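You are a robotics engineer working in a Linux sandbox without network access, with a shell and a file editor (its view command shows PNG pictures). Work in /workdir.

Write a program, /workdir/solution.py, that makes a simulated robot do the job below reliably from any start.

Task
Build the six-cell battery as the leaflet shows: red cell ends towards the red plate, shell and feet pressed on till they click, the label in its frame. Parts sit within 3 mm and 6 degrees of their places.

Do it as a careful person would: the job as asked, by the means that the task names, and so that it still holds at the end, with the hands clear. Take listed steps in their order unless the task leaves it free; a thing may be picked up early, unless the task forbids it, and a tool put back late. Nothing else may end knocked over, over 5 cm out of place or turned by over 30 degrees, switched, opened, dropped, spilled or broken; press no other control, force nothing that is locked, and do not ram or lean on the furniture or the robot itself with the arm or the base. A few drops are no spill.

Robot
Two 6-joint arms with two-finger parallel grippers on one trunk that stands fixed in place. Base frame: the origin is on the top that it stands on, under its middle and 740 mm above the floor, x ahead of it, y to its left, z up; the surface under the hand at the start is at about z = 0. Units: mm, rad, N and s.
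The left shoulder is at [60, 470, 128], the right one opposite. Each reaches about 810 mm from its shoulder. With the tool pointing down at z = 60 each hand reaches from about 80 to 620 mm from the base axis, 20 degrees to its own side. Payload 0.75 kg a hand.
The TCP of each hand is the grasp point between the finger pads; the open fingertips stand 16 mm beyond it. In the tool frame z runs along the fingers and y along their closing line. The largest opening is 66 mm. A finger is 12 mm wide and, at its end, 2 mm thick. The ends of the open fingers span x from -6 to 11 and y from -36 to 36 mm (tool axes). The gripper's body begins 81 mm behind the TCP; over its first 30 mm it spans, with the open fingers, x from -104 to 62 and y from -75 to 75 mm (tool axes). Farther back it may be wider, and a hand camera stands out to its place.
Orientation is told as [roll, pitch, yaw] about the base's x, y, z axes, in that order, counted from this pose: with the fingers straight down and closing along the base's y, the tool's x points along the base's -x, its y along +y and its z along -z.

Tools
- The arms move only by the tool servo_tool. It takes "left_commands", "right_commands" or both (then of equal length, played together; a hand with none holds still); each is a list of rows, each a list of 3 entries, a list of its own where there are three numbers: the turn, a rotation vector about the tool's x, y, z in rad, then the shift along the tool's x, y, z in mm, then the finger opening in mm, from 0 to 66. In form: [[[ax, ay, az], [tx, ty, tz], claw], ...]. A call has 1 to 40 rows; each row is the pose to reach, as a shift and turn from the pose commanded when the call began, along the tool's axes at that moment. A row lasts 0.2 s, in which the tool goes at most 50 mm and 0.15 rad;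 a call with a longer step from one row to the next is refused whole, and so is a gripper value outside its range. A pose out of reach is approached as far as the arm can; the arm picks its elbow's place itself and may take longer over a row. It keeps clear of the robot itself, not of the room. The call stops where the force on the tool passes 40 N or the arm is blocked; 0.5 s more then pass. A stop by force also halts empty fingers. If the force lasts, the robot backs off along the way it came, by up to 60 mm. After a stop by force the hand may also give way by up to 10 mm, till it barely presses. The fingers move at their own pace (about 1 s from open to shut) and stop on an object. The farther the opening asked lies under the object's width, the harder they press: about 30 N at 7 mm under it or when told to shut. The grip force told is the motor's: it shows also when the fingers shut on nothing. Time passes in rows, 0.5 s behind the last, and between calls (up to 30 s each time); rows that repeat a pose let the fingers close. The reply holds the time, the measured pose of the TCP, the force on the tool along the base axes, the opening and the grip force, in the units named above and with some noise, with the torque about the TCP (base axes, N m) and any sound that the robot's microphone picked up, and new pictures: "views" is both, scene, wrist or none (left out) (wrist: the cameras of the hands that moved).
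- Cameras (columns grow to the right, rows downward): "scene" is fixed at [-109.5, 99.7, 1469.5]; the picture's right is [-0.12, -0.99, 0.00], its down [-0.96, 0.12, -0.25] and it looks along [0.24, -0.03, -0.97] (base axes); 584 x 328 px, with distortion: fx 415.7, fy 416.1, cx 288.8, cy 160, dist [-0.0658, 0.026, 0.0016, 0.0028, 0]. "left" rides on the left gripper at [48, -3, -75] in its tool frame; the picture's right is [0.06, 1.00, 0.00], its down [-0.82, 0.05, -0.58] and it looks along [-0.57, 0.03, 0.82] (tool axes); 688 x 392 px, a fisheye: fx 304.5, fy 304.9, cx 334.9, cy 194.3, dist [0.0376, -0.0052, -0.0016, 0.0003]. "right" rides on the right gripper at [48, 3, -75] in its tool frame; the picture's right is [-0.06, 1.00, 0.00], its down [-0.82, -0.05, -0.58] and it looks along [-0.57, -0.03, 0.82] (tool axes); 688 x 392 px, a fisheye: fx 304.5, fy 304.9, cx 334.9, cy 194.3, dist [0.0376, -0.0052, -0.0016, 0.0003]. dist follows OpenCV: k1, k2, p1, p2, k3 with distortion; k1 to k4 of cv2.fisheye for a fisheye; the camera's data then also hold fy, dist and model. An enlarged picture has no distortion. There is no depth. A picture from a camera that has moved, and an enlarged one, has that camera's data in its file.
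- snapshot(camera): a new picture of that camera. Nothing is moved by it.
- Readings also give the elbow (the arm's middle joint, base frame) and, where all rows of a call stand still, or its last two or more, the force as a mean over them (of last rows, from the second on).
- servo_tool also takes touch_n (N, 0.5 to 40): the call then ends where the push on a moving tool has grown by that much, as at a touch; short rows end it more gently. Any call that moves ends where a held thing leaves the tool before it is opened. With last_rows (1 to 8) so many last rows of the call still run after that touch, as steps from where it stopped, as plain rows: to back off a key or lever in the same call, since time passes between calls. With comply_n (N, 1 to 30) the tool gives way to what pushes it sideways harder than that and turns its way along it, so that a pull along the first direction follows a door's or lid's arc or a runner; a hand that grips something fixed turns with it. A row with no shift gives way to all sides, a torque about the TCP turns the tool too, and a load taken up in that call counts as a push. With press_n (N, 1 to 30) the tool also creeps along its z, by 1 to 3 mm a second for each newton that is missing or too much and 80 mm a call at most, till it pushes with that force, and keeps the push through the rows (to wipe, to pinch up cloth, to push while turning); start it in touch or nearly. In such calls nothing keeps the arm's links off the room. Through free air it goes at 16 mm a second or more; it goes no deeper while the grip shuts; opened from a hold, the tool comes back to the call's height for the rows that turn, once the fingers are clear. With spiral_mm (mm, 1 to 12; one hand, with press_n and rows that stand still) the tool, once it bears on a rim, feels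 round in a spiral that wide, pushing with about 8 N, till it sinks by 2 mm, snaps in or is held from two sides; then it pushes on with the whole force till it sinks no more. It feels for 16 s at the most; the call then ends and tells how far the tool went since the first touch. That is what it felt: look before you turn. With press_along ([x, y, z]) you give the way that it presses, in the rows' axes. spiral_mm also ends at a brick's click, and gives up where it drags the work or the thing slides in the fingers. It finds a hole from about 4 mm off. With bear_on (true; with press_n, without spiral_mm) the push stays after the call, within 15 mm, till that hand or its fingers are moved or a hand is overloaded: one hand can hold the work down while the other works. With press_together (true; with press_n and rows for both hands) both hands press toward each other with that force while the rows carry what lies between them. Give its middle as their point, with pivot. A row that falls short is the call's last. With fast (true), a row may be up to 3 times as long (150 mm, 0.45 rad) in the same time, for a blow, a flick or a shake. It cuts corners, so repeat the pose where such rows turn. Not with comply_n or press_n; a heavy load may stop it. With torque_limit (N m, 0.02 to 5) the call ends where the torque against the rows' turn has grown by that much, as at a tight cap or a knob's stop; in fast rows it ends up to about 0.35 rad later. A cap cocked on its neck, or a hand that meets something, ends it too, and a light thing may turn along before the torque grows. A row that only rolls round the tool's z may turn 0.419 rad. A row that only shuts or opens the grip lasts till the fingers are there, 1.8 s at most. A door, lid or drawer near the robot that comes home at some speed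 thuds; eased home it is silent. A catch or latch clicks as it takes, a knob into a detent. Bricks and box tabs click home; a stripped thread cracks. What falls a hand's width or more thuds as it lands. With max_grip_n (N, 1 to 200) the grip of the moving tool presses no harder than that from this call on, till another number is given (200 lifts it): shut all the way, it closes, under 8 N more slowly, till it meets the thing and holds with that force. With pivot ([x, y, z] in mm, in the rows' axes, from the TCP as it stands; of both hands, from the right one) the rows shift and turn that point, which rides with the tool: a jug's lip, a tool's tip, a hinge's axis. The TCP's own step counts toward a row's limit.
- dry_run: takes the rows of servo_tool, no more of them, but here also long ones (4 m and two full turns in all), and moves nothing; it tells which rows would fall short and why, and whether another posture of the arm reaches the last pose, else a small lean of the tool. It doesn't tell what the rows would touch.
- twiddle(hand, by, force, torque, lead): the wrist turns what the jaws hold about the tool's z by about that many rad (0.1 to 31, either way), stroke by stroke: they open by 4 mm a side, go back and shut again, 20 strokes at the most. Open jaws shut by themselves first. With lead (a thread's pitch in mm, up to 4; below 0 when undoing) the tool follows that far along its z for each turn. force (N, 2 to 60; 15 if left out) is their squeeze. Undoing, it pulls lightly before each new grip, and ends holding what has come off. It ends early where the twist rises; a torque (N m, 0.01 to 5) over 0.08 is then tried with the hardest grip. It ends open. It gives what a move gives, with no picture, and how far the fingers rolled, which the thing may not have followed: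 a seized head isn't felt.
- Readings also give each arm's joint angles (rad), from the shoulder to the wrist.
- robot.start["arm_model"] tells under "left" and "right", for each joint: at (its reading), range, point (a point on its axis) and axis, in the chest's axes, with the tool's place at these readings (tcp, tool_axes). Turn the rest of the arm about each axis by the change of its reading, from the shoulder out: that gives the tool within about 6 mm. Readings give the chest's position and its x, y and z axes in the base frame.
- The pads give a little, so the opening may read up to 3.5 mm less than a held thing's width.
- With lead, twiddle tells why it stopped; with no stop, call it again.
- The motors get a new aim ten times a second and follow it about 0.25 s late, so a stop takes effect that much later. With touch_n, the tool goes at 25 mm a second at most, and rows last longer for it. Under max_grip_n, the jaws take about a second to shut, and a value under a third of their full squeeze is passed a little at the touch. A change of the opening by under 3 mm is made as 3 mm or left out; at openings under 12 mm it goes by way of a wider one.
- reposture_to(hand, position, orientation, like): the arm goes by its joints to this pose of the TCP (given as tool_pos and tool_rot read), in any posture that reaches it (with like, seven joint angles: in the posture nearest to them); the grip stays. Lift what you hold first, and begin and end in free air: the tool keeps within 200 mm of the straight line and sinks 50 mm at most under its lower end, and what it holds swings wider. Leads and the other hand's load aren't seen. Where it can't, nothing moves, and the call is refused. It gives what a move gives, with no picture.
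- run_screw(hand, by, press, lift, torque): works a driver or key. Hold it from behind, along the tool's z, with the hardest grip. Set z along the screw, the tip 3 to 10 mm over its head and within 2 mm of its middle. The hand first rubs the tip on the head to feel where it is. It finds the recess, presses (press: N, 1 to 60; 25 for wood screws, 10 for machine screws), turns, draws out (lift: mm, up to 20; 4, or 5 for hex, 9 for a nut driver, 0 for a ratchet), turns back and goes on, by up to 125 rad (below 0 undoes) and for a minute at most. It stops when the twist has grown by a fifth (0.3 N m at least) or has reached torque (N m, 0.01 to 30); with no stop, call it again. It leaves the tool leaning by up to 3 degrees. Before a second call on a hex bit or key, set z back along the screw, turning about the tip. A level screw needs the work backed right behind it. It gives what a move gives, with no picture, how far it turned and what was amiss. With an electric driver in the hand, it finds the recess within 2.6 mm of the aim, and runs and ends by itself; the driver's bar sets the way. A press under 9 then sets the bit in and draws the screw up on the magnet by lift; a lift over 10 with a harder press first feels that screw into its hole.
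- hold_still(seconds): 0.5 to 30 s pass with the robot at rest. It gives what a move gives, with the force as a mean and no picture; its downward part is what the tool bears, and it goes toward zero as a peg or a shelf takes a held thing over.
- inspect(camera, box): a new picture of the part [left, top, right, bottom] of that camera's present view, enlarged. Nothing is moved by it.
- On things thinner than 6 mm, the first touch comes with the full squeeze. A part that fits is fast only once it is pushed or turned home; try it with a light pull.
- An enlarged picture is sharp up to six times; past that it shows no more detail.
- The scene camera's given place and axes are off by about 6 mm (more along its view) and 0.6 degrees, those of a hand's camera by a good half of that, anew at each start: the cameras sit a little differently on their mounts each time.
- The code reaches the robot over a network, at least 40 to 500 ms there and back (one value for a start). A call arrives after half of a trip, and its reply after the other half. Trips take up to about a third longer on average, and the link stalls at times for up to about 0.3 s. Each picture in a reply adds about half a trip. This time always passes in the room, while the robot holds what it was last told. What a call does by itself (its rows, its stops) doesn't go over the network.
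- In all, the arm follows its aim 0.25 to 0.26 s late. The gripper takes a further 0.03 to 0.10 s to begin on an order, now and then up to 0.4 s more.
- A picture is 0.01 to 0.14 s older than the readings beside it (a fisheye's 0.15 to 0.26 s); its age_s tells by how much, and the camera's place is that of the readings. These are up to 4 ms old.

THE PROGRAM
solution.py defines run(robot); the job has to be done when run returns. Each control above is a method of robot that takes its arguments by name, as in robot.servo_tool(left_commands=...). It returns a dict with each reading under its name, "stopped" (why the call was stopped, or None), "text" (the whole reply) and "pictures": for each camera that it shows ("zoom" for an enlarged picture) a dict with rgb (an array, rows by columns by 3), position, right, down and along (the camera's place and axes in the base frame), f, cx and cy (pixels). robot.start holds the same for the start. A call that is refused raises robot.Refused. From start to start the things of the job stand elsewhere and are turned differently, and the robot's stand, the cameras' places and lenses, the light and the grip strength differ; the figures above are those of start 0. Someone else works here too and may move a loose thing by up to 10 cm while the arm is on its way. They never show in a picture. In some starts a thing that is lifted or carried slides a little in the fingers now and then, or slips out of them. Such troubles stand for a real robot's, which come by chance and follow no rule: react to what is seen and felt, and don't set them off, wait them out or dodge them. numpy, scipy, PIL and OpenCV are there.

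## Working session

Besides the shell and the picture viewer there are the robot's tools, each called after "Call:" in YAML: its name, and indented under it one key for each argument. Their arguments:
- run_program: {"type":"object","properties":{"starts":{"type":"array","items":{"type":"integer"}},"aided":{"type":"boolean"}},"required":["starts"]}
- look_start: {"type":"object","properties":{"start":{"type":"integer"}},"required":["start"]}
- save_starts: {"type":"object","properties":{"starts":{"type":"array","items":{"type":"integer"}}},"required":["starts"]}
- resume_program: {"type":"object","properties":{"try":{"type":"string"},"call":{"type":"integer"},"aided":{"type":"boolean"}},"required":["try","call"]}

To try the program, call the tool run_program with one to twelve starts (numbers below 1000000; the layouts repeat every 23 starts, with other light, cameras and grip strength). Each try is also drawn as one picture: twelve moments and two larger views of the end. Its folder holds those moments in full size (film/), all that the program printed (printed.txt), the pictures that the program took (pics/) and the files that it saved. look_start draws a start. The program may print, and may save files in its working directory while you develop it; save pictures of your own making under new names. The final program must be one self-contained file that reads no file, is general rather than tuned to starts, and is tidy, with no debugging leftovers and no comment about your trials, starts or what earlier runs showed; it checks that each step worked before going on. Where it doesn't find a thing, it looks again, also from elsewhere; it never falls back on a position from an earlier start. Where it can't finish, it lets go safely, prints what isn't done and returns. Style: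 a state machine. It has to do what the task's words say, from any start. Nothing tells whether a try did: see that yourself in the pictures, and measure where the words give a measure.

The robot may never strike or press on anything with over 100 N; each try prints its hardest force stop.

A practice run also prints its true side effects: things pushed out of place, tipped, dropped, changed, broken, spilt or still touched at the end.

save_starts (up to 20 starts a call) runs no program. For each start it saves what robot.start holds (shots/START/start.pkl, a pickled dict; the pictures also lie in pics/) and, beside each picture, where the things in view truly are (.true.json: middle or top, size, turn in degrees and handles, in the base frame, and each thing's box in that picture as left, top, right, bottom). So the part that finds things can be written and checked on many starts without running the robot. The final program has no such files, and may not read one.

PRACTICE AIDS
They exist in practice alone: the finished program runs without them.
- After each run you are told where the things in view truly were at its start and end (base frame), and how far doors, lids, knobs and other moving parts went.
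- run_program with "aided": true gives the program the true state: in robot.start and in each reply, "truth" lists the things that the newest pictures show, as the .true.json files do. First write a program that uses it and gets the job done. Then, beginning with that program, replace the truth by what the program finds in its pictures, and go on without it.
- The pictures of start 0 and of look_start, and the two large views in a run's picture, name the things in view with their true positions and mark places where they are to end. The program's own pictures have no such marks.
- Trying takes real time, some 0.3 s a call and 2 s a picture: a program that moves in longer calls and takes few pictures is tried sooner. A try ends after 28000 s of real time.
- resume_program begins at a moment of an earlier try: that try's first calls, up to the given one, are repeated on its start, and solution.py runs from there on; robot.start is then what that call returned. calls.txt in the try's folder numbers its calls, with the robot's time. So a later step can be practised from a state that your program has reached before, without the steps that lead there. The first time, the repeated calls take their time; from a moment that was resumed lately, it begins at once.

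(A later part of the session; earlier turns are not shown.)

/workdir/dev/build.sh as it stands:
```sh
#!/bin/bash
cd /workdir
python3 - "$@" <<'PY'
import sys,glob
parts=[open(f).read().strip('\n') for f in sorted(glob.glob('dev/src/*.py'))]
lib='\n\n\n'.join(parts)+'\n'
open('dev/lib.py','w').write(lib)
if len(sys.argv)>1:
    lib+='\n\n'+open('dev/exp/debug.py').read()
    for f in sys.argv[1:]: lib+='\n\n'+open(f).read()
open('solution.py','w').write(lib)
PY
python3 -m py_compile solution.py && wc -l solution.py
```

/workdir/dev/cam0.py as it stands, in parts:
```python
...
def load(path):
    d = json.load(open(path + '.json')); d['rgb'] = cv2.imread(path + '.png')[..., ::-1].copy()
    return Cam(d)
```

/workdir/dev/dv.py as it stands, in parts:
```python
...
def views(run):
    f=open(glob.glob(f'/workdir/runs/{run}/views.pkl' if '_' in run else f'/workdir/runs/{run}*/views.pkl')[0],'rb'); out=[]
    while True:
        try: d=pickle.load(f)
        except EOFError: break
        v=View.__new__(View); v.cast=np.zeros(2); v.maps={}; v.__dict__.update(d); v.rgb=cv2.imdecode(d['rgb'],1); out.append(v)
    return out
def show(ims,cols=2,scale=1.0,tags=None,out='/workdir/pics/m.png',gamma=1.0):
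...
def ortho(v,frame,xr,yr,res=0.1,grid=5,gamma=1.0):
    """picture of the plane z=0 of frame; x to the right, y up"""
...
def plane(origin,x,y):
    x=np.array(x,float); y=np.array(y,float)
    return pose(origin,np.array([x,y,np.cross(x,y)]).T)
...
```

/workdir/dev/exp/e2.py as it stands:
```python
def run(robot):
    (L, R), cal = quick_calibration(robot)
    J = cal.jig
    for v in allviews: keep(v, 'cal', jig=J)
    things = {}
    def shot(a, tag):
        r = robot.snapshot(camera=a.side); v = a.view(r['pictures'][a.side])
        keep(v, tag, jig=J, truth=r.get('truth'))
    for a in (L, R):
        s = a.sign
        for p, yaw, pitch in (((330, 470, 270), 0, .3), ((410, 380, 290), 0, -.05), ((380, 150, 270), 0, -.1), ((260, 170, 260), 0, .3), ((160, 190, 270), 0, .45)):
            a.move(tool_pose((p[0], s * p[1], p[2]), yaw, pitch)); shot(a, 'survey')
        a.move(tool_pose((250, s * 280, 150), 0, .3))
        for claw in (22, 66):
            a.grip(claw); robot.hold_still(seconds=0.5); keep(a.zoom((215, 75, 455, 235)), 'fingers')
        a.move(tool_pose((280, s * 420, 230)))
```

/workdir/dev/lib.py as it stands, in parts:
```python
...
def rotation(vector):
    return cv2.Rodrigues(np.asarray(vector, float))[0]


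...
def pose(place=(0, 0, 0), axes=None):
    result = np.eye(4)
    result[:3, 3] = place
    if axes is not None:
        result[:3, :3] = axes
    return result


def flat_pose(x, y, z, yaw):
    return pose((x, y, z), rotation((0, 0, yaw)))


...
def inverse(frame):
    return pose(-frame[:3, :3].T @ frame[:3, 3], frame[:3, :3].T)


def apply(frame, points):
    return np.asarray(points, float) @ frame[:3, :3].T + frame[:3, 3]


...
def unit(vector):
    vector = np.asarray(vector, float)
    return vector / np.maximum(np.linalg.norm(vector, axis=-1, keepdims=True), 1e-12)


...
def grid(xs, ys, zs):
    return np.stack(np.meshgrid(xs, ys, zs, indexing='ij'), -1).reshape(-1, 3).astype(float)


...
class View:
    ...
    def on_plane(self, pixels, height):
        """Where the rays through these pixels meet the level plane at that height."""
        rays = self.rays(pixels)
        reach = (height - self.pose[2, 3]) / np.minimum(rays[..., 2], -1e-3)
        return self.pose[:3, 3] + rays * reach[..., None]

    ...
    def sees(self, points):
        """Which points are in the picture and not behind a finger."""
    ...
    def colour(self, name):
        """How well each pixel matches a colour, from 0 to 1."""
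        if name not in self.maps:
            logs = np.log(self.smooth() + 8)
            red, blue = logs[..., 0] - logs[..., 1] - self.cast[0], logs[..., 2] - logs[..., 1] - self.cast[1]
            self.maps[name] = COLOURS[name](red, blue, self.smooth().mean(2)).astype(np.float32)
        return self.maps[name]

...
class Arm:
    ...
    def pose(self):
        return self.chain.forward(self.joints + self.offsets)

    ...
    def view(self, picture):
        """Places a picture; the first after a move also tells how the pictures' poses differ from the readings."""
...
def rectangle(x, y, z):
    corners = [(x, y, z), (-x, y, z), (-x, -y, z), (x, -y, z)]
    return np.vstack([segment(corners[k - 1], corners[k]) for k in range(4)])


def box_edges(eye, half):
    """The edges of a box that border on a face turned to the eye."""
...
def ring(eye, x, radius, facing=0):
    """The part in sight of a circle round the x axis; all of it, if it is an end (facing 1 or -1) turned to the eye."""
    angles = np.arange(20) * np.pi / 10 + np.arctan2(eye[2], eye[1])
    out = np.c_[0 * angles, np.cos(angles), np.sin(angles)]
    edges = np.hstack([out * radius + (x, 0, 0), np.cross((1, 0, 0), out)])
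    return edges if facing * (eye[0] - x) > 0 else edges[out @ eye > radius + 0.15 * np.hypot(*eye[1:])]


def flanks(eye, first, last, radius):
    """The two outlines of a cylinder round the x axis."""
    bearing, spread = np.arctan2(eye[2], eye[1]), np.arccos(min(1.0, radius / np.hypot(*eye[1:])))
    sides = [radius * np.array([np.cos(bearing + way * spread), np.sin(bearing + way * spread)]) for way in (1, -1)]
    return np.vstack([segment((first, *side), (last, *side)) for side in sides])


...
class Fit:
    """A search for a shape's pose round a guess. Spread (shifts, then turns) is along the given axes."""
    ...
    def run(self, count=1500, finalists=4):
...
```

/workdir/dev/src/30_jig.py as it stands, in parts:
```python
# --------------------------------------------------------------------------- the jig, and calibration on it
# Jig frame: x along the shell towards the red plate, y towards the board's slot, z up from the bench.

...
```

```bash
cd /workdir && cat > dev/t8.py <<'E'
from dv import *
V=views('011')
sh=lambda eye:(rectangle(112,29,0),[])
f=Fit(sh,V[28:32],flat_pose(438,-422,20,np.radians(65)),(5,5,3,.02,.02,.03)).run(); print(f.pose[:3,3],f.lines)
ims=[ortho(V[28],f.pose,(0,120),(-32,32),0.15,5,0.8), ortho(V[31],f.pose@plane((0,0,0),(1,0,0),(0,0,1)),(80,104),(-4,8.8),0.03,1,.8)]
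e=apply(inverse(f.pose),V[29].pose[:3,3]); print(e)
ims.append(ortho(V[29],f.pose@plane((0,29*np.sign(e[1]),0),(1,0,0),(0,0,1)),(75,115),(-18,3),0.05,1,.6))
sh=lambda eye:(rectangle(45,19,0),[])
f=Fit(sh,V[33:35],flat_pose(467,-143,75,np.radians(3)),(5,5,3,.02,.02,.03)).run(); print(f.pose[:3,3],f.lines)
ims.append(ortho(V[33],f.pose,(-60,130),(-62,62),0.29,10,0.6))
show(ims,2,.85)
E
cd dev && time python3 t8.py
```

```text
[ 442.45 -414.45   21.68] 0.5183642785169559
[ -4.25 151.66 152.91]
[ 465.41 -135.92   75.55] 0.6679217798975935
real	0m1.361s
user	0m1.494s
sys	0m0.096s
```

View /workdir/pics/m.png

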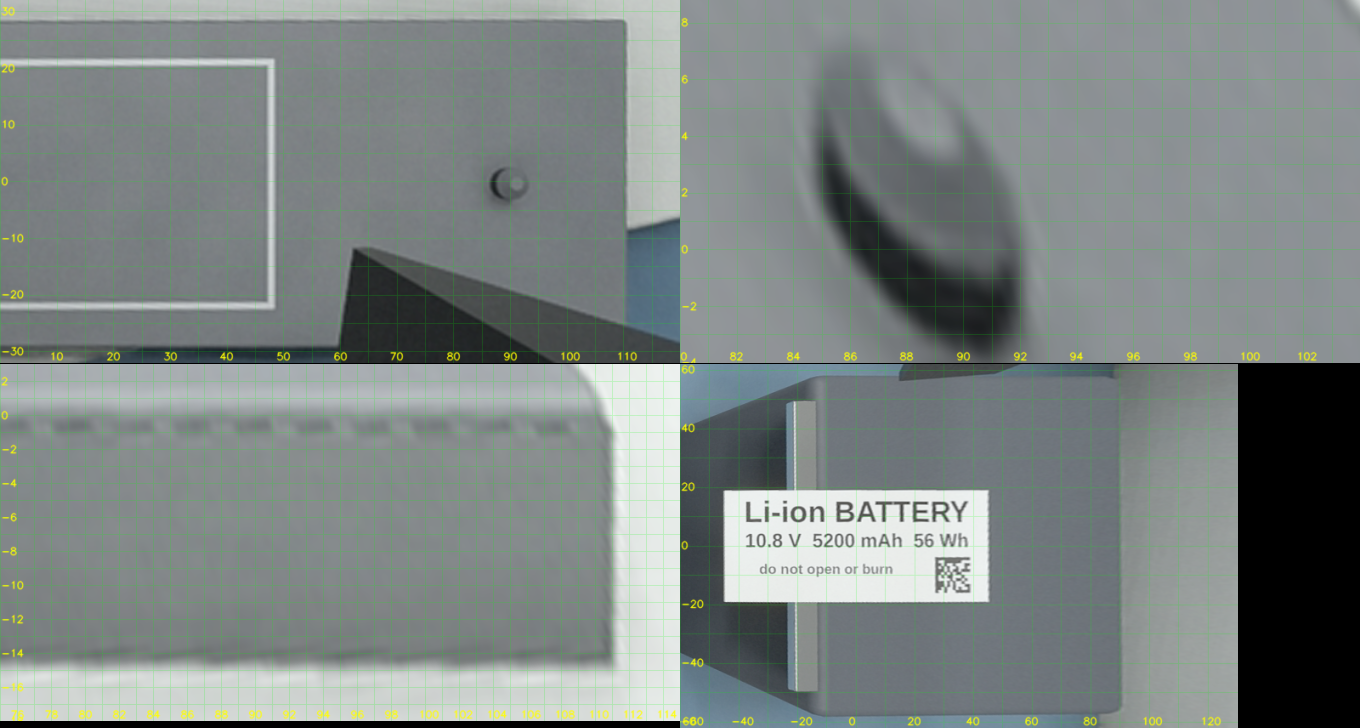

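```bash
cd /workdir && cat > dev/t8.py <<'E'
from dv import *
V=views('011')
sh=lambda eye:(rectangle(112,29,0),[])
v=V[28]; v.tool=None
f=Fit(sh,[v],flat_pose(441,-417,21,np.radians(65)),(3,3,3,.003,.003,.02)).run(); print(f.pose[:3,3],f.lines)
im=ortho(v,f.pose,(-120,120),(-35,35),0.05,0).astype(float).mean(2)
def edges(p,x0,sg):
    d=np.abs(np.gradient(cv2.GaussianBlur(p[None],(0,0),3)[0])); return [round(x0+sg*i*.05,2) for i in range(1,len(d)-1) if d[i]>d[i-1] and d[i]>=d[i+1] and d[i]>.5]
print('x',edges(im[450:600].mean(0),-120,1)); print('y',edges(im[:,2000:2800].mean(1),35,-1)); print('pegs',edges(im[690:710].mean(0),-120,1))
ims=[]
v=V[32]; g=Fit(sh,[v],f.pose,(3,3,1,.003,.003,.02)); g.views=[v]; g.run(); print(apply(inverse(g.pose),v.pose[:3,3]))
ims.append(ortho(v,g.pose,(80,116),(-10,10),0.05,1,1))
v=V[45]
cell=lambda eye:(np.vstack([flanks(eye,-31,25,9),ring(eye,25,9),ring(eye,-32.2,8.7,-1),ring(eye,32.2,8.7,1)]),[])
f=Fit(cell,[v],pose((224,228,15),rotation((0,0,np.radians(157)))@rotation((0,.15,0))),(5,5,3,0,.2,.1)).run(); print(f.pose[:3,3],f.lines)
e=apply(inverse(f.pose),v.pose[:3,3]); print(e); n=unit([0,e[1],e[2]])
ims.append(ortho(v,f.pose@plane((0,0,0),(1,0,0),np.cross(n,(1,0,0))),(-37,37),(-14,14),0.1,1,1))
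ims.append(ortho(v,f.pose@plane(n*9,(1,0,0),np.cross(n,(1,0,0))),(20,38),(-5,5),0.025,1,1))
ims.append(ortho(v,f.pose@plane((0,0,0),(1,0,0),np.cross(n,(1,0,0))),(20,38),(1,11),0.025,1,1))
show(ims,2,1)
E
cd dev && time python3 t8.py
```

```text
[ 442.44 -415.06   19.74] 0.6198878085145034
x [-112.75, -111.95, -111.2, -50.1, -49.3, -48.15, -47.35, 47.45, 48.25, 49.35, 50.2, 111.3, 112.0, 112.7]
y [29.6, 28.9, 28.25, 22.8, 22.0, 20.85, 20.1, -20.5, -21.35, -22.5, -23.35, -28.95, -29.8, -31.1]
pegs [-119.2, -117.45, -113.45, -111.95, -111.2, -94.35, -93.4, -91.2, -88.75, -87.7, -50.1, -49.35, -48.2, 48.3, 49.4, 50.2, 87.75, 88.85, 91.4, 93.6, 94.65, 111.4, 112.05]
[ 85.55   0.53 155.73]
[215.75 226.45  17.41] 0.5042139636493078
[-29.1   88.96 111.42]
real	0m1.800s
user	0m1.560s
sys	0m0.509s
```

View /workdir/pics/m.png

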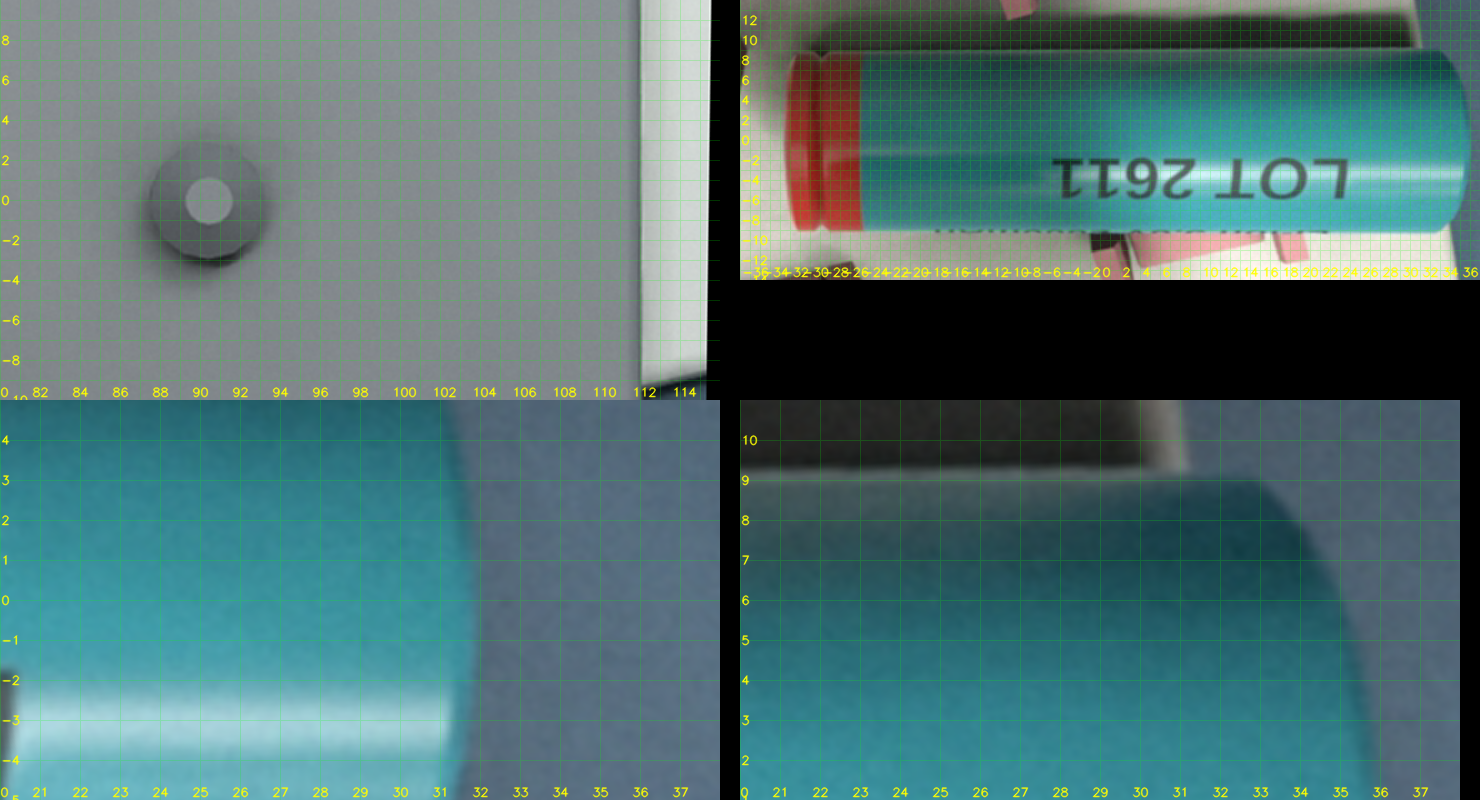

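```bash
cd /workdir
cat > dev/src/35_parts.py <<'E'
# --------------------------------------------------------------------------- the parts
# Each part's frame lies in its middle, with x along it and z up as it sits in the battery.

def block_shape(half, colour, rim):
    """A box whose faces show that colour in a band of width rim along its top and its ends."""
    half = np.array(half, float)
    x, y, z = half - (rim / 2, 0, rim / 2)
    face = np.vstack([grid(np.linspace(-x, x, 12), (y,), (z,)), grid((-x, x), (y,), np.linspace(-z, z, 4))])
    around = np.vstack([grid((-half[0] - 5, half[0] + 5), (0,), (0,)), grid(np.linspace(-x, x, 6), (-13, 13), (-13, 13))])

    def shape(eye):
        spots = [(colour, face * (1, np.sign(eye[1]) if abs(eye[1]) > y else 0, 1), 1.0)]
        sight = unit(eye * (0, 1, 1) + 1e-6)
        aside = np.array([0, sight[2], -sight[1]])
        beside = [way * (np.abs(aside) @ half + 3) * aside + (along, 0, 0) for way in (1, -1) for along in (-x, 0, x)]
        if colour == 'pale':
            return box_edges(eye, half), spots
        return box_edges(eye, half), spots + [(colour, np.vstack([around[:2], beside]), -0.7)]
    return shape


def cell_shape(eye):
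    edges = [flanks(eye, -31, 26, 9), ring(eye, 25, 9), ring(eye, -32.3, 8.8, -1), ring(eye, 32, 8.8, 1)]
    sight = unit(eye * (0, 1, 1) + 1e-6)
    aside = np.cross((1, 0, 0), sight)

    def band(xs, across):
        return np.array([(x, 0, 0) + a * aside + np.sqrt(max(81 - a * a, 0)) * sight for x in xs for a in across])
    outside = np.vstack([band((-24, -8, 8), (-13, 13)), [(-42, 0, 0)]])
    return np.vstack(edges), [('teal', band(np.linspace(-28, 20, 7), (-6.5, 0, 6.5)), 0.6),
                              ('red', band((28.5,), (-5, 0, 5)), 0.4), ('teal', outside, -0.5)]


def foot_shape(eye):
    swap = [2, 0, 1]
    back = [1, 2, 0, 4, 5, 3]
    top = ring(eye[swap], 3.2, 8, 1) if eye[2] > 0 else ring(eye[swap], 3.2, 8)
    edges = np.vstack([top, ring(eye[swap], -4, 8, -1), flanks(eye[swap], -4, 3, 8)])[:, back]
    sight = unit(eye)
    aside = unit(np.cross(sight, (0.1, 0.2, 1)))
    circle = np.array([np.cos(a) * aside + np.sin(a) * np.cross(sight, aside) for a in np.arange(10) * np.pi / 5])
    return edges, [('dark', np.vstack([3.5 * circle, 6 * aside, -6 * aside]), 1.0), ('dark', 13 * circle, -1.0)]


def shell_shape(eye):
    lines = [rectangle(48.2, 21.1, 7.5), rectangle(49.35, 22.25, 7.5)]
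    inside = grid(np.linspace(-105, 105, 9), (-25.5, -10, 10, 25.5), (7.5,))
    outside = np.vstack([grid(np.linspace(-100, 100, 6), (-42, 42), (0,)), grid((-125, 125), (-15, 15), (0,))])
    return np.vstack([box_edges(eye, (111.9, 28.9, 7.4))] + lines), [('grey', inside, 1.0), ('grey', outside, -0.4)]


def label_shape(eye):
    margin = np.vstack([grid((-42, 42), (-14, 0, 14), (0,)), grid(np.linspace(-30, 30, 5), (-17,), (0,))])
    return rectangle(45, 19, 0), [('white', margin, 1.0), ('white', grid((0, 20, 40), (-27, 27), (0,)), -1.0)]


class Kind:
    """A sort of part: its half sizes, its shape, the colour that gives it away and the ways it may lie."""

    def __init__(self, name, half, shape, colour, rests):
        self.name, self.half, self.shape, self.colour = name, np.array(half, float), shape, colour
        self.rests = [rotation(np.pi / 2 * np.array(rest)) for rest in rests]

    def height(self, axes):
        """How high its middle is when it lies like that on the bench."""
        return np.abs(axes[2]) @ self.half


STANDING_OR_FLAT = [(0, 0, 0), (1, 0, 0)]
CELL = Kind('cell', (32.5, 9, 9), cell_shape, 'teal', [(0, 0, 0), (0, 0, 2)])
BLACK_PLATE = Kind('black plate', (20.5, 2, 9), block_shape((20.5, 2, 9), 'dark', 4), 'dark', STANDING_OR_FLAT)
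WHITE_PLATE = Kind('white plate', (20.5, 2, 9), block_shape((20.5, 2, 9), 'pale', 4), 'odd', STANDING_OR_FLAT)
RED_PLATE = Kind('red plate', (20.5, 2, 9), block_shape((20.5, 2, 9), 'red', 4), 'red', STANDING_OR_FLAT)
BOARD = Kind('board', (60, 3, 9), block_shape((60, 0.8, 9), 'green', 2.5), 'green', STANDING_OR_FLAT)
CONNECTOR = Kind('connector', (20, 3, 9), block_shape((20, 3, 9), 'yellow', 4), 'yellow', STANDING_OR_FLAT)
FOOT = Kind('foot', (8, 8, 4), foot_shape, 'dark', [(0, 0, 0)])
SHELL = Kind('upper shell', (112, 29, 7.5), shell_shape, 'grey', [(0, 0, 0)])
LABEL = Kind('label', (45, 19, 0.1), label_shape, 'white', [(0, 0, 0)])
PLATES = (BLACK_PLATE, WHITE_PLATE, RED_PLATE)


def patches(view, kind, height):
    """Poses on a level plane for the patches of a kind's colour that are about its size, with their lengths."""
    mask = (view.colour(kind.colour) > 0.45).astype(np.uint8)
    join = int(np.clip((14 if kind is BOARD else 4) * view.focal[0] / (view.pose[2, 3] + 50), 2, 25))
    count, labels = cv2.connectedComponents(cv2.dilate(mask, np.ones((join, join))))
    rows, columns = np.nonzero(mask)
    stride = 1 + len(rows) // 40000
    rows, columns = rows[::stride], columns[::stride]
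    points = view.on_plane(np.c_[columns, rows], height)
    shown = view.sees(points) & (points[:, 0] > -90) & (points[:, 0] < 720) & (np.abs(points[:, 1]) < 680)
    points, numbers = points[shown, :2].astype(np.float32), labels[rows, columns][shown]
    for number in np.flatnonzero(np.bincount(numbers, minlength=count) >= 8):
        middle, sides, angle = cv2.minAreaRect(points[numbers == number])
        if 1.0 * kind.half[0] < max(sides) < 2 * kind.half[0] + 32 and min(sides) < 2 * kind.half[1:].max() + 32:
            yield flat_pose(*middle, height, np.radians(angle) + (sides[1] > sides[0]) * np.pi / 2), max(sides)


def find(view, kind, wanted=lambda place: True, support=3.0):
    """Fits for the things of that kind which one picture shows."""
    found = []
    for patch, length in patches(view, kind, support + kind.half[2]):
        if wanted(patch[:3, 3]):
            along = 2 + 0.25 * abs(length - 2 * kind.half[0])
            spread = (along, 2.5, 2.5, 0.03, 2.5 / max(kind.half[0], 15), 3.5 / max(kind.half[0], 15))
            guesses = [pose((*patch[:2, 3], support + kind.height(rest)), patch[:3, :3] @ rest) for rest in kind.rests]
            found.append(max((Fit(kind.shape, [view], guess, spread, patch[:3, :3]).run(480, 2) for guess in guesses),
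                             key=lambda fit: fit.score))
    return found
E
dev/build.sh dev/exp/e2.py
cat > dev/t8.py <<'E'
from dv import *
import time
K={'cell':CELL,'black':BLACK_PLATE,'white':WHITE_PLATE,'red':RED_PLATE,'protection':BOARD,'connector':CONNECTOR,'foot':FOOT,'upper':SHELL,'label':LABEL}
R={k:[] for k in K}
for s in map(int,sys.argv[1:]):
    V=[v for v in views(f'013_start{s}') if v.tag=='survey']; T={(t['name'],tuple(t['centre'])):t for v in V for t in v.truth}.values(); J=inverse(V[0].jig); t0=time.time()
    for k,kind in K.items():
        tr=[t for t in T if k in t['name']]; best=[None]*len(tr); false=[]
        for i,v in enumerate(V):
            for f in find(v,kind,lambda p:(np.abs(apply(J,p)[:2])>(125,40)).any() or kind is LABEL,75 if kind is LABEL else 3):
                d=[np.linalg.norm(f.pose[:2,3]-t['centre'][:2]) for t in tr]; rec=(round(f.score,2),round(f.lines,2),round(f.colours,2),s,i,f.pose)
                if d and min(d)<15:
                    j=np.argmin(d)
                    if best[j] is None or rec[0]>best[j][0][0]: best[j]=(rec,f.pose[:3,3]-tr[j]['centre'])
                else: false.append(rec)
        R[k].append((s,tr,best,false))
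    print(s,round(time.time()-t0),end='; ')
pickle.dump(R,open('/tmp/R%s.pkl'%sys.argv[1],'wb'))
E
cat > dev/t9.py <<'E'
from dv import *
R={}
for f in ('/tmp/R0.pkl','/tmp/R11.pkl'):
    for k,v in pickle.load(open(f,'rb')).items(): R.setdefault(k,[]).extend(v)
for k,L in R.items():
    good=[b for _,_,B,_ in L for b in B if b]; miss=[(s,t['centre']) for s,T,B,_ in L for t,b in zip(T,B) if not b]
    F=sorted([f for *_,Fs in L for f in Fs],key=lambda f:-f[0]); E=np.array([g[1] for g in good])
    print(k,len(good),'miss',miss,'err',E.mean(0),E.std(0),'\n  low',[tuple(float(x) for x in g[0][:5]) for g in sorted(good,key=lambda g:g[0][0])[:3]],'med',np.median([g[0][0] for g in good]),'\n  false',len(F),[tuple(float(x) for x in f[:5])+tuple(int(x) for x in f[5][:2,3]) for f in F[:3]])
E
cd dev && export OMP_NUM_THREADS=1 OPENBLAS_NUM_THREADS=1; (python3 t8.py 0 1 6 7 8 10 & python3 t8.py 11 12 13 17 20 21; wait); python3 t9.py
```

```text
956 solution.py
11 20; 12 21; 13 21; 17 25; 20 19; 21 22; 0 26; 1 24; 6 23; 7 23; 8 25; 10 24; cell 72 miss [] err [-2.29 -1.    0.11] [4.47 2.84 2.1 ] 
  low [(0.84, 0.42, 0.9, 13.0, 3.0), (0.89, 0.51, 0.86, 11.0, 0.0), (0.9, 0.49, 0.86, 8.0, 4.0)] med 1.065 
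  false 163 [(0.79, 0.52, 0.56, 0.0, 6.0, 407, 5), (0.68, 0.54, 0.34, 1.0, 3.0, 687, 333), (0.68, 0.59, 0.21, 10.0, 1.0, 602, 274)]
black 10 miss [(0, [335.0, 178.0, 15.0]), (7, [377.0, 265.0, 15.0])] err [ 0.36  3.59 -5.2 ] [3.55 4.79 2.91] 
  low [(0.45, 0.33, 0.37, 20.0, 4.0), (0.51, 0.47, 0.33, 1.0, 7.0), (0.54, 0.46, 0.2, 21.0, 4.0)] med 0.615 
  false 224 [(0.85, 0.48, 0.81, 0.0, 7.0, 452, -104), (0.82, 0.49, 0.7, 11.0, 1.0, 405, -51), (0.77, 0.65, 0.34, 1.0, 7.0, 344, 40)]
white 22 miss [(10, [377.0, 365.0, 15.0]), (17, [370.0, 376.0, 15.0])] err [-0.73 -1.02 -2.63] [4.62 2.91 0.44] 
  low [(0.75, 0.65, 0.26, 1.0, 1.0), (0.86, 0.44, 0.91, 17.0, 3.0), (0.88, 0.46, 0.86, 0.0, 3.0)] med 0.935 
  false 1607 [(1.13, 0.63, 1.0, 17.0, 2.0, 672, 112), (1.1, 0.61, 1.0, 11.0, 2.0, 684, 226), (1.1, 0.62, 1.0, 21.0, 3.0, 658, 299)]
red 7 miss [(6, [384.0, 251.0, 15.0]), (11, [377.0, 415.0, 15.0]), (12, [377.0, 315.0, 15.0]), (17, [370.0, 326.0, 15.0]), (20, [389.0, 451.0, 15.0])] err [ 0.22 -1.09 -3.14] [5.09 4.1  0.38] 
  low [(0.49, 0.38, 0.29, 13.0, 4.0), (0.62, 0.38, 0.53, 7.0, 4.0), (0.66, 0.4, 0.55, 1.0, 3.0)] med 0.69 
  false 76 [(0.69, 0.41, 0.72, 0.0, 0.0, 356, 209), (0.53, 0.27, 0.62, 10.0, 9.0, 115, 298), (0.52, 0.37, 0.4, 21.0, 9.0, 124, 144)]
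protection 12 miss [] err [-2.53  1.24  1.09] [4.56 4.46 1.93] 
  low [(0.56, 0.4, 0.35, 0.0, 4.0), (0.56, 0.38, 0.4, 1.0, 5.0), (0.6, 0.43, 0.35, 11.0, 8.0)] med 0.71 
  false 2 [(0.78, 0.67, 0.31, 17.0, 1.0, 490, -173), (0.67, 0.51, 0.37, 12.0, 3.0, 128, -58)]
connector 12 miss [] err [-2.51  0.49  0.44] [4.81 2.4  2.02] 
  low [(0.89, 0.5, 0.79, 21.0, 9.0), (0.9, 0.53, 0.8, 7.0, 8.0), (0.95, 0.57, 0.8, 8.0, 6.0)] med 1.02 
  false 30 [(0.92, 0.73, 0.42, 8.0, 0.0, 338, 648), (0.62, 0.3, 0.69, 6.0, 1.0, 378, 601), (0.61, 0.24, 0.81, 8.0, 1.0, 376, 630)]
foot 24 miss [] err [-2.78 -0.55  0.18] [4.22 2.27 3.39] 
  low [(1.06, 0.65, 0.87, 8.0, 7.0), (1.09, 0.64, 0.91, 0.0, 5.0), (1.09, 0.71, 0.77, 13.0, 8.0)] med 1.205 
  false 295 [(0.92, 0.51, 0.84, 11.0, 6.0, 639, -513), (0.88, 0.48, 0.82, 11.0, 5.0, 637, -515), (0.85, 0.47, 0.76, 13.0, 6.0, 634, -513)]
upper 6 miss [(0, [441.0, -372.0, 16.0]), (7, [498.0, -280.0, 16.0]), (8, [373.0, -468.0, 16.0]), (17, [404.0, -358.0, 15.0]), (20, [312.0, -248.0, 16.0]), (21, [393.0, -308.0, 16.0])] err [-0.13  1.73 -5.07] [4.95 5.15 1.17] 
  low [(0.46, 0.32, 0.37, 6.0, 2.0), (0.8, 0.59, 0.45, 13.0, 2.0), (0.97, 0.75, 0.55, 10.0, 9.0)] med 0.98 
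  false 328 [(0.62, 0.38, 0.48, 20.0, 0.0, 644, 325), (0.61, 0.3, 0.69, 7.0, 3.0, 638, 252), (0.61, 0.36, 0.54, 10.0, 2.0, 658, 195)]
label 9 miss [(7, [374.0, 9.0, 75.0]), (10, [363.0, 0.0, 75.0]), (21, [391.0, -90.0, 75.0])] err [ 0.44 -0.88  1.16] [4.27 5.89 0.96] 
  low [(0.14, 0.3, -0.16, 6.0, 7.0), (0.39, 0.22, 0.4, 12.0, 6.0), (0.52, 0.36, 0.48, 1.0, 5.0)] med 0.87 
  false 221 [(1.11, 0.8, 0.63, 11.0, 6.0, 362, -191), (1.07, 0.73, 0.8, 11.0, 9.0, 329, -160), (1.01, 0.69, 0.65, 10.0, 9.0, -59, -537)]
```

```bash
cd /workdir; ls dev dev/src dev/exp; wc -l dev/src/*.py
```

```text
dev:
base0.py
build.sh
cam0.py
dv.py
exp
kin0.py
lib.py
mont.py
obs10.pkl
src
t1.py
t2.py
t3.py
t4.py
t5.py
t6.py
t7.py
t8.py
t9.py

dev/exp:
debug.py
e1.py
e2.py

dev/src:
10_geometry.py
15_pictures.py
20_arm.py
25_fit.py
30_jig.py
35_parts.py
   99 dev/src/10_geometry.py
  153 dev/src/15_pictures.py
  245 dev/src/20_arm.py
  151 dev/src/25_fit.py
  130 dev/src/30_jig.py
  109 dev/src/35_parts.py
  887 total
```

```bash
cd /workdir; cat dev/src/0*.py dev/src/10_geometry.py dev/src/15_pictures.py
```

```text
"""Builds the six-cell battery with two soft arms and their hand cameras."""
import copy

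import cv2
import numpy as np
from scipy.spatial import ConvexHull
from scipy.spatial.transform import Rotation

# --------------------------------------------------------------------------- geometry
# Poses are 4 x 4 matrices; lengths are in mm and angles in rad.

DOWN = np.diag([-1.0, 1.0, -1.0])
UP = np.array([0.0, 0.0, 1.0])


def rotation(vector):
    return cv2.Rodrigues(np.asarray(vector, float))[0]


def rotation_vector(matrix):
    return Rotation.from_matrix(matrix).as_rotvec()


def pose(place=(0, 0, 0), axes=None):
    result = np.eye(4)
    result[:3, 3] = place
    if axes is not None:
        result[:3, :3] = axes
    return result


def flat_pose(x, y, z, yaw):
    return pose((x, y, z), rotation((0, 0, yaw)))


def tool_pose(place, yaw=0.0, pitch=0.0, roll=0.0):
    """The hand pointing down, leant by roll and pitch and then turned by yaw."""
    return pose(place, Rotation.from_euler('xyz', (roll, pitch, yaw)).as_matrix() @ DOWN)


def inverse(frame):
    return pose(-frame[:3, :3].T @ frame[:3, 3], frame[:3, :3].T)


def apply(frame, points):
    return np.asarray(points, float) @ frame[:3, :3].T + frame[:3, 3]


def nudge(six):
    """The pose of a shift (first three numbers) and a rotation vector (last three)."""
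    return pose(six[:3], rotation(six[3:]))


def shifted(frame, shift):
    return pose(frame[:3, 3] + shift, frame[:3, :3])


def turned(frame, vector):
    """That pose, turned about its own origin by a rotation vector along the base's axes."""
    return pose(frame[:3, 3], rotation(vector) @ frame[:3, :3])


def yaw_of(frame):
    return np.arctan2(frame[1, 0], frame[0, 0])


def wrap(angle):
    return (angle + np.pi) % (2 * np.pi) - np.pi


def unit(vector):
    vector = np.asarray(vector, float)
    return vector / np.maximum(np.linalg.norm(vector, axis=-1, keepdims=True), 1e-12)


def orthonormal(matrix):
    left, _, right = np.linalg.svd(matrix)
    return left @ right


def ramp(value, width):
    return np.clip(value / width, 0, 1)


def grid(xs, ys, zs):
    return np.stack(np.meshgrid(xs, ys, zs, indexing='ij'), -1).reshape(-1, 3).astype(float)


def least_squares(residuals, start, steps=6, delta=1e-4):
    """Gauss-Newton; residuals(x) gives the robust residuals first and the priors second."""
    x = np.array(start, float)
    for step in range(steps):
        data, prior = residuals(x)
        value = np.r_[data, prior]
        slope = np.array([(np.concatenate(residuals(x + delta * e)) - value) / delta for e in np.eye(len(x))]).T
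        width = max(1.0, 30.0 / 3 ** step)
        weight = np.r_[1 / np.sqrt(1 + (data / width) ** 2), np.ones(len(prior))]
        x -= np.linalg.lstsq(slope * weight[:, None], value * weight, rcond=None)[0]
    return x
# --------------------------------------------------------------------------- pictures

FAINT = 0.015
TIP = np.array([3.0, 0.0, 16.2])
FINGER = np.vstack([grid((-2, 8), (0, 1.5), (16.2,)), grid((-30,), (7.5, 27), (-57,)), grid((29,), (5, 28), (-52,)),
                    grid((-20, 18), (5, 24), (-33,)), grid((-20, 22), (8, 40), (-80,))])
FINGER_FACES = ConvexHull(FINGER).equations


def neutral(red, blue):
    return ramp(0.17 - np.hypot(red, blue - 0.01), 0.07)


def stands_out(light):
    ground = cv2.medianBlur(light.astype(np.uint8), 31) + 10.0
    return ramp(np.abs(light + 10 - ground) / ground - 0.05, 0.1)


# Colours, by the logarithms of red over green and of blue over green, and by the brightness.
COLOURS = {
    'teal': lambda r, b, light: ramp(-r - 1.6 * np.maximum(b, 0) - 0.1, 0.12) * ramp(b + 0.12, 0.08),
    'green': lambda r, b, light: ramp(-r - 0.08, 0.1) * ramp(-b - 0.02, 0.1),
    'red': lambda r, b, light: ramp(r - 0.38, 0.15) * ramp(b + 0.4 * r, 0.1),
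    'yellow': lambda r, b, light: ramp(-b - 1.5 * np.abs(r) - 0.1, 0.15),
    'blue': lambda r, b, light: ramp(-r - 0.08, 0.06) * ramp(b + 0.35 * r, 0.04),
    'dark': lambda r, b, light: ramp(95 - light, 30) * ramp(0.25 - np.hypot(r, b), 0.1),
    'grey': lambda r, b, light: neutral(r, b) * ramp(light - 65, 25) * ramp(190 - light, 25),
    'pale': lambda r, b, light: neutral(r, b) * ramp(light - 80, 30),
    'white': lambda r, b, light: neutral(r, b) * ramp(light - 130, 30),
    'odd': lambda r, b, light: stands_out(light) * ramp(light - 60, 30) * ramp(r + 0.15, 0.08) * ramp(0.45 - r, 0.1),
}


def lookup(image, pixels):
    pixels = np.asarray(pixels, np.float32)
    table = pixels.reshape(len(pixels), -1, 2)
    values = cv2.remap(image, table, None, cv2.INTER_LINEAR, borderMode=cv2.BORDER_REPLICATE)
    return values.reshape(pixels.shape[:-1] + image.shape[2:])


def blocked(faces, eye, points):
    """Whether the sight lines from eye to the points pass through a convex body."""
    height, slope = faces[:, :3] @ eye + faces[:, 3], (points - eye) @ faces[:, :3].T
    crossing = -height / np.where(np.abs(slope) < 1e-9, 1e-9, slope)
    enters = np.where(slope < 0, crossing, 0).max(-1)
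    return enters < np.where(slope >= 0, crossing, 1).min(-1).clip(max=1)


class View:
    """A hand camera's picture, with its lens and the camera's pose."""

    def __init__(self, picture):
        self.rgb = np.ascontiguousarray(picture['rgb'])
        self.focal = np.array([picture['f'], picture.get('fy', picture['f'])], float)
        self.centre = np.array([picture['cx'], picture['cy']], float)
        self.fisheye = np.array(picture['dist'], float) if picture.get('model') == 'fisheye' else None
        axes = orthonormal(np.array([picture['right'], picture['down'], picture['along']], float).T)
        self.read = pose(picture['position'], axes)
        self.pose = self.read
        self.tool, self.width, self.cast, self.maps = None, 66.0, np.zeros(2), {}

    def _bend(self, angle):
        k, square = self.fisheye, angle * angle
        return 1 + square * (k[0] + square * (k[1] + square * (k[2] + square * k[3])))

    def project(self, points, camera=None):
        camera = self.pose if camera is None else camera
        local = (np.asarray(points, float) - camera[:3, 3]) @ camera[:3, :3]
        if self.fisheye is None:
            scale = 1 / np.maximum(local[..., 2], 1e-3)
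        else:
            radius = np.hypot(local[..., 0], local[..., 1]) + 1e-12
            angle = np.minimum(np.arctan2(radius, local[..., 2]), 1.7)
            scale = angle * self._bend(angle) / radius
        return local[..., :2] * scale[..., None] * self.focal + self.centre

    def rays(self, pixels):
        flat = (np.asarray(pixels, float) - self.centre) / self.focal
        if self.fisheye is None:
            depth = np.ones(flat.shape[:-1])
        else:
            radius = np.linalg.norm(flat, axis=-1) + 1e-12
            angle = radius
            for _ in range(6):
                angle = radius / self._bend(angle)
            depth = radius / np.tan(angle)
        return unit(np.concatenate([flat, depth[..., None]], -1)) @ self.pose[:3, :3].T

    def on_plane(self, pixels, height):
        """Where the rays through these pixels meet the level plane at that height."""
        rays = self.rays(pixels)
        reach = (height - self.pose[2, 3]) / np.minimum(rays[..., 2], -1e-3)
        return self.pose[:3, 3] + rays * reach[..., None]

    def pixel_size(self, point):
        return np.linalg.norm(point - self.pose[:3, 3]) / self.focal[0]

    def sees(self, points):
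        """Which points are in the picture and not behind a finger."""
        pixels = self.project(points)
        inside = ((pixels > 3) & (pixels < np.array(self.rgb.shape[1::-1]) - 4)).all(-1)
        inside &= unit(points - self.pose[:3, 3]) @ self.pose[:3, 2] > 0.5
        if self.tool is not None:
            to_tool = inverse(self.tool)
            for side in (1, -1):
                mirror = np.array([1, side, 1])
                shift = np.array([0, self.width / 2, 0])
                inside &= ~blocked(FINGER_FACES, apply(to_tool, self.pose[:3, 3]) * mirror - shift,
                                   apply(to_tool, points) * mirror - shift)
        return inside

    def in_hand(self):
        """The same picture, placed in the tool's frame."""
        other = copy.copy(self)
        other.pose, other.tool = inverse(self.tool) @ self.pose, np.eye(4)
        return other

    def smooth(self):
        if 'smooth' not in self.maps:
            self.maps['smooth'] = cv2.GaussianBlur(self.rgb.astype(np.float32), (0, 0), 0.6 if self.fisheye is not None else 1.1)
        return self.maps['smooth']

    def colour(self, name):
        """How well each pixel matches a colour, from 0 to 1."""
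        if name not in self.maps:
            logs = np.log(self.smooth() + 8)
            red, blue = logs[..., 0] - logs[..., 1] - self.cast[0], logs[..., 2] - logs[..., 1] - self.cast[1]
            self.maps[name] = COLOURS[name](red, blue, self.smooth().mean(2)).astype(np.float32)
        return self.maps[name]

    def edges(self):
        """Thin edges, as their strength times the cosine and the sine of twice their direction."""
        if 'edges' not in self.maps:
            image = self.smooth()
            level = 8 * (cv2.blur(image, (5, 5)).mean(2, keepdims=True) + 30)
            dx, dy = cv2.Sobel(image, cv2.CV_32F, 1, 0) / level, cv2.Sobel(image, cv2.CV_32F, 0, 1) / level
            double = np.dstack([(dx * dx - dy * dy).mean(2), (2 * dx * dy).mean(2)])
            power, angle = np.linalg.norm(double, axis=2), np.arctan2(double[..., 1], double[..., 0]) / 2
            rows, columns = np.indices(power.shape, np.float32)
            crest = np.ones(power.shape, bool)
            for way in (1, -1):
                crest &= power >= cv2.remap(power, columns + way * np.cos(angle), rows + way * np.sin(angle), cv2.INTER_LINEAR)
            self.maps['edges'] = double * (crest / (power + FAINT ** 2))[..., None]
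        return self.maps['edges']

    def sample(self, name, pixels, level):
        """A colour's or the edges' map at these pixels, blurred over about 2 ** level pixels."""
        if (name, 0) not in self.maps:
            self.maps[name, 0] = cv2.GaussianBlur(self.edges() if name == 'edges' else self.colour(name), (0, 0), 0.8)
        for k in range(1, level + 1):
            if (name, k) not in self.maps:
                self.maps[name, k] = cv2.pyrDown(self.maps[name, k - 1]) * (1.7 if name == 'edges' else 1)
        return lookup(self.maps[name, level], pixels / 2 ** level)cat: 'dev/src/0*.py': No such file or directory
```

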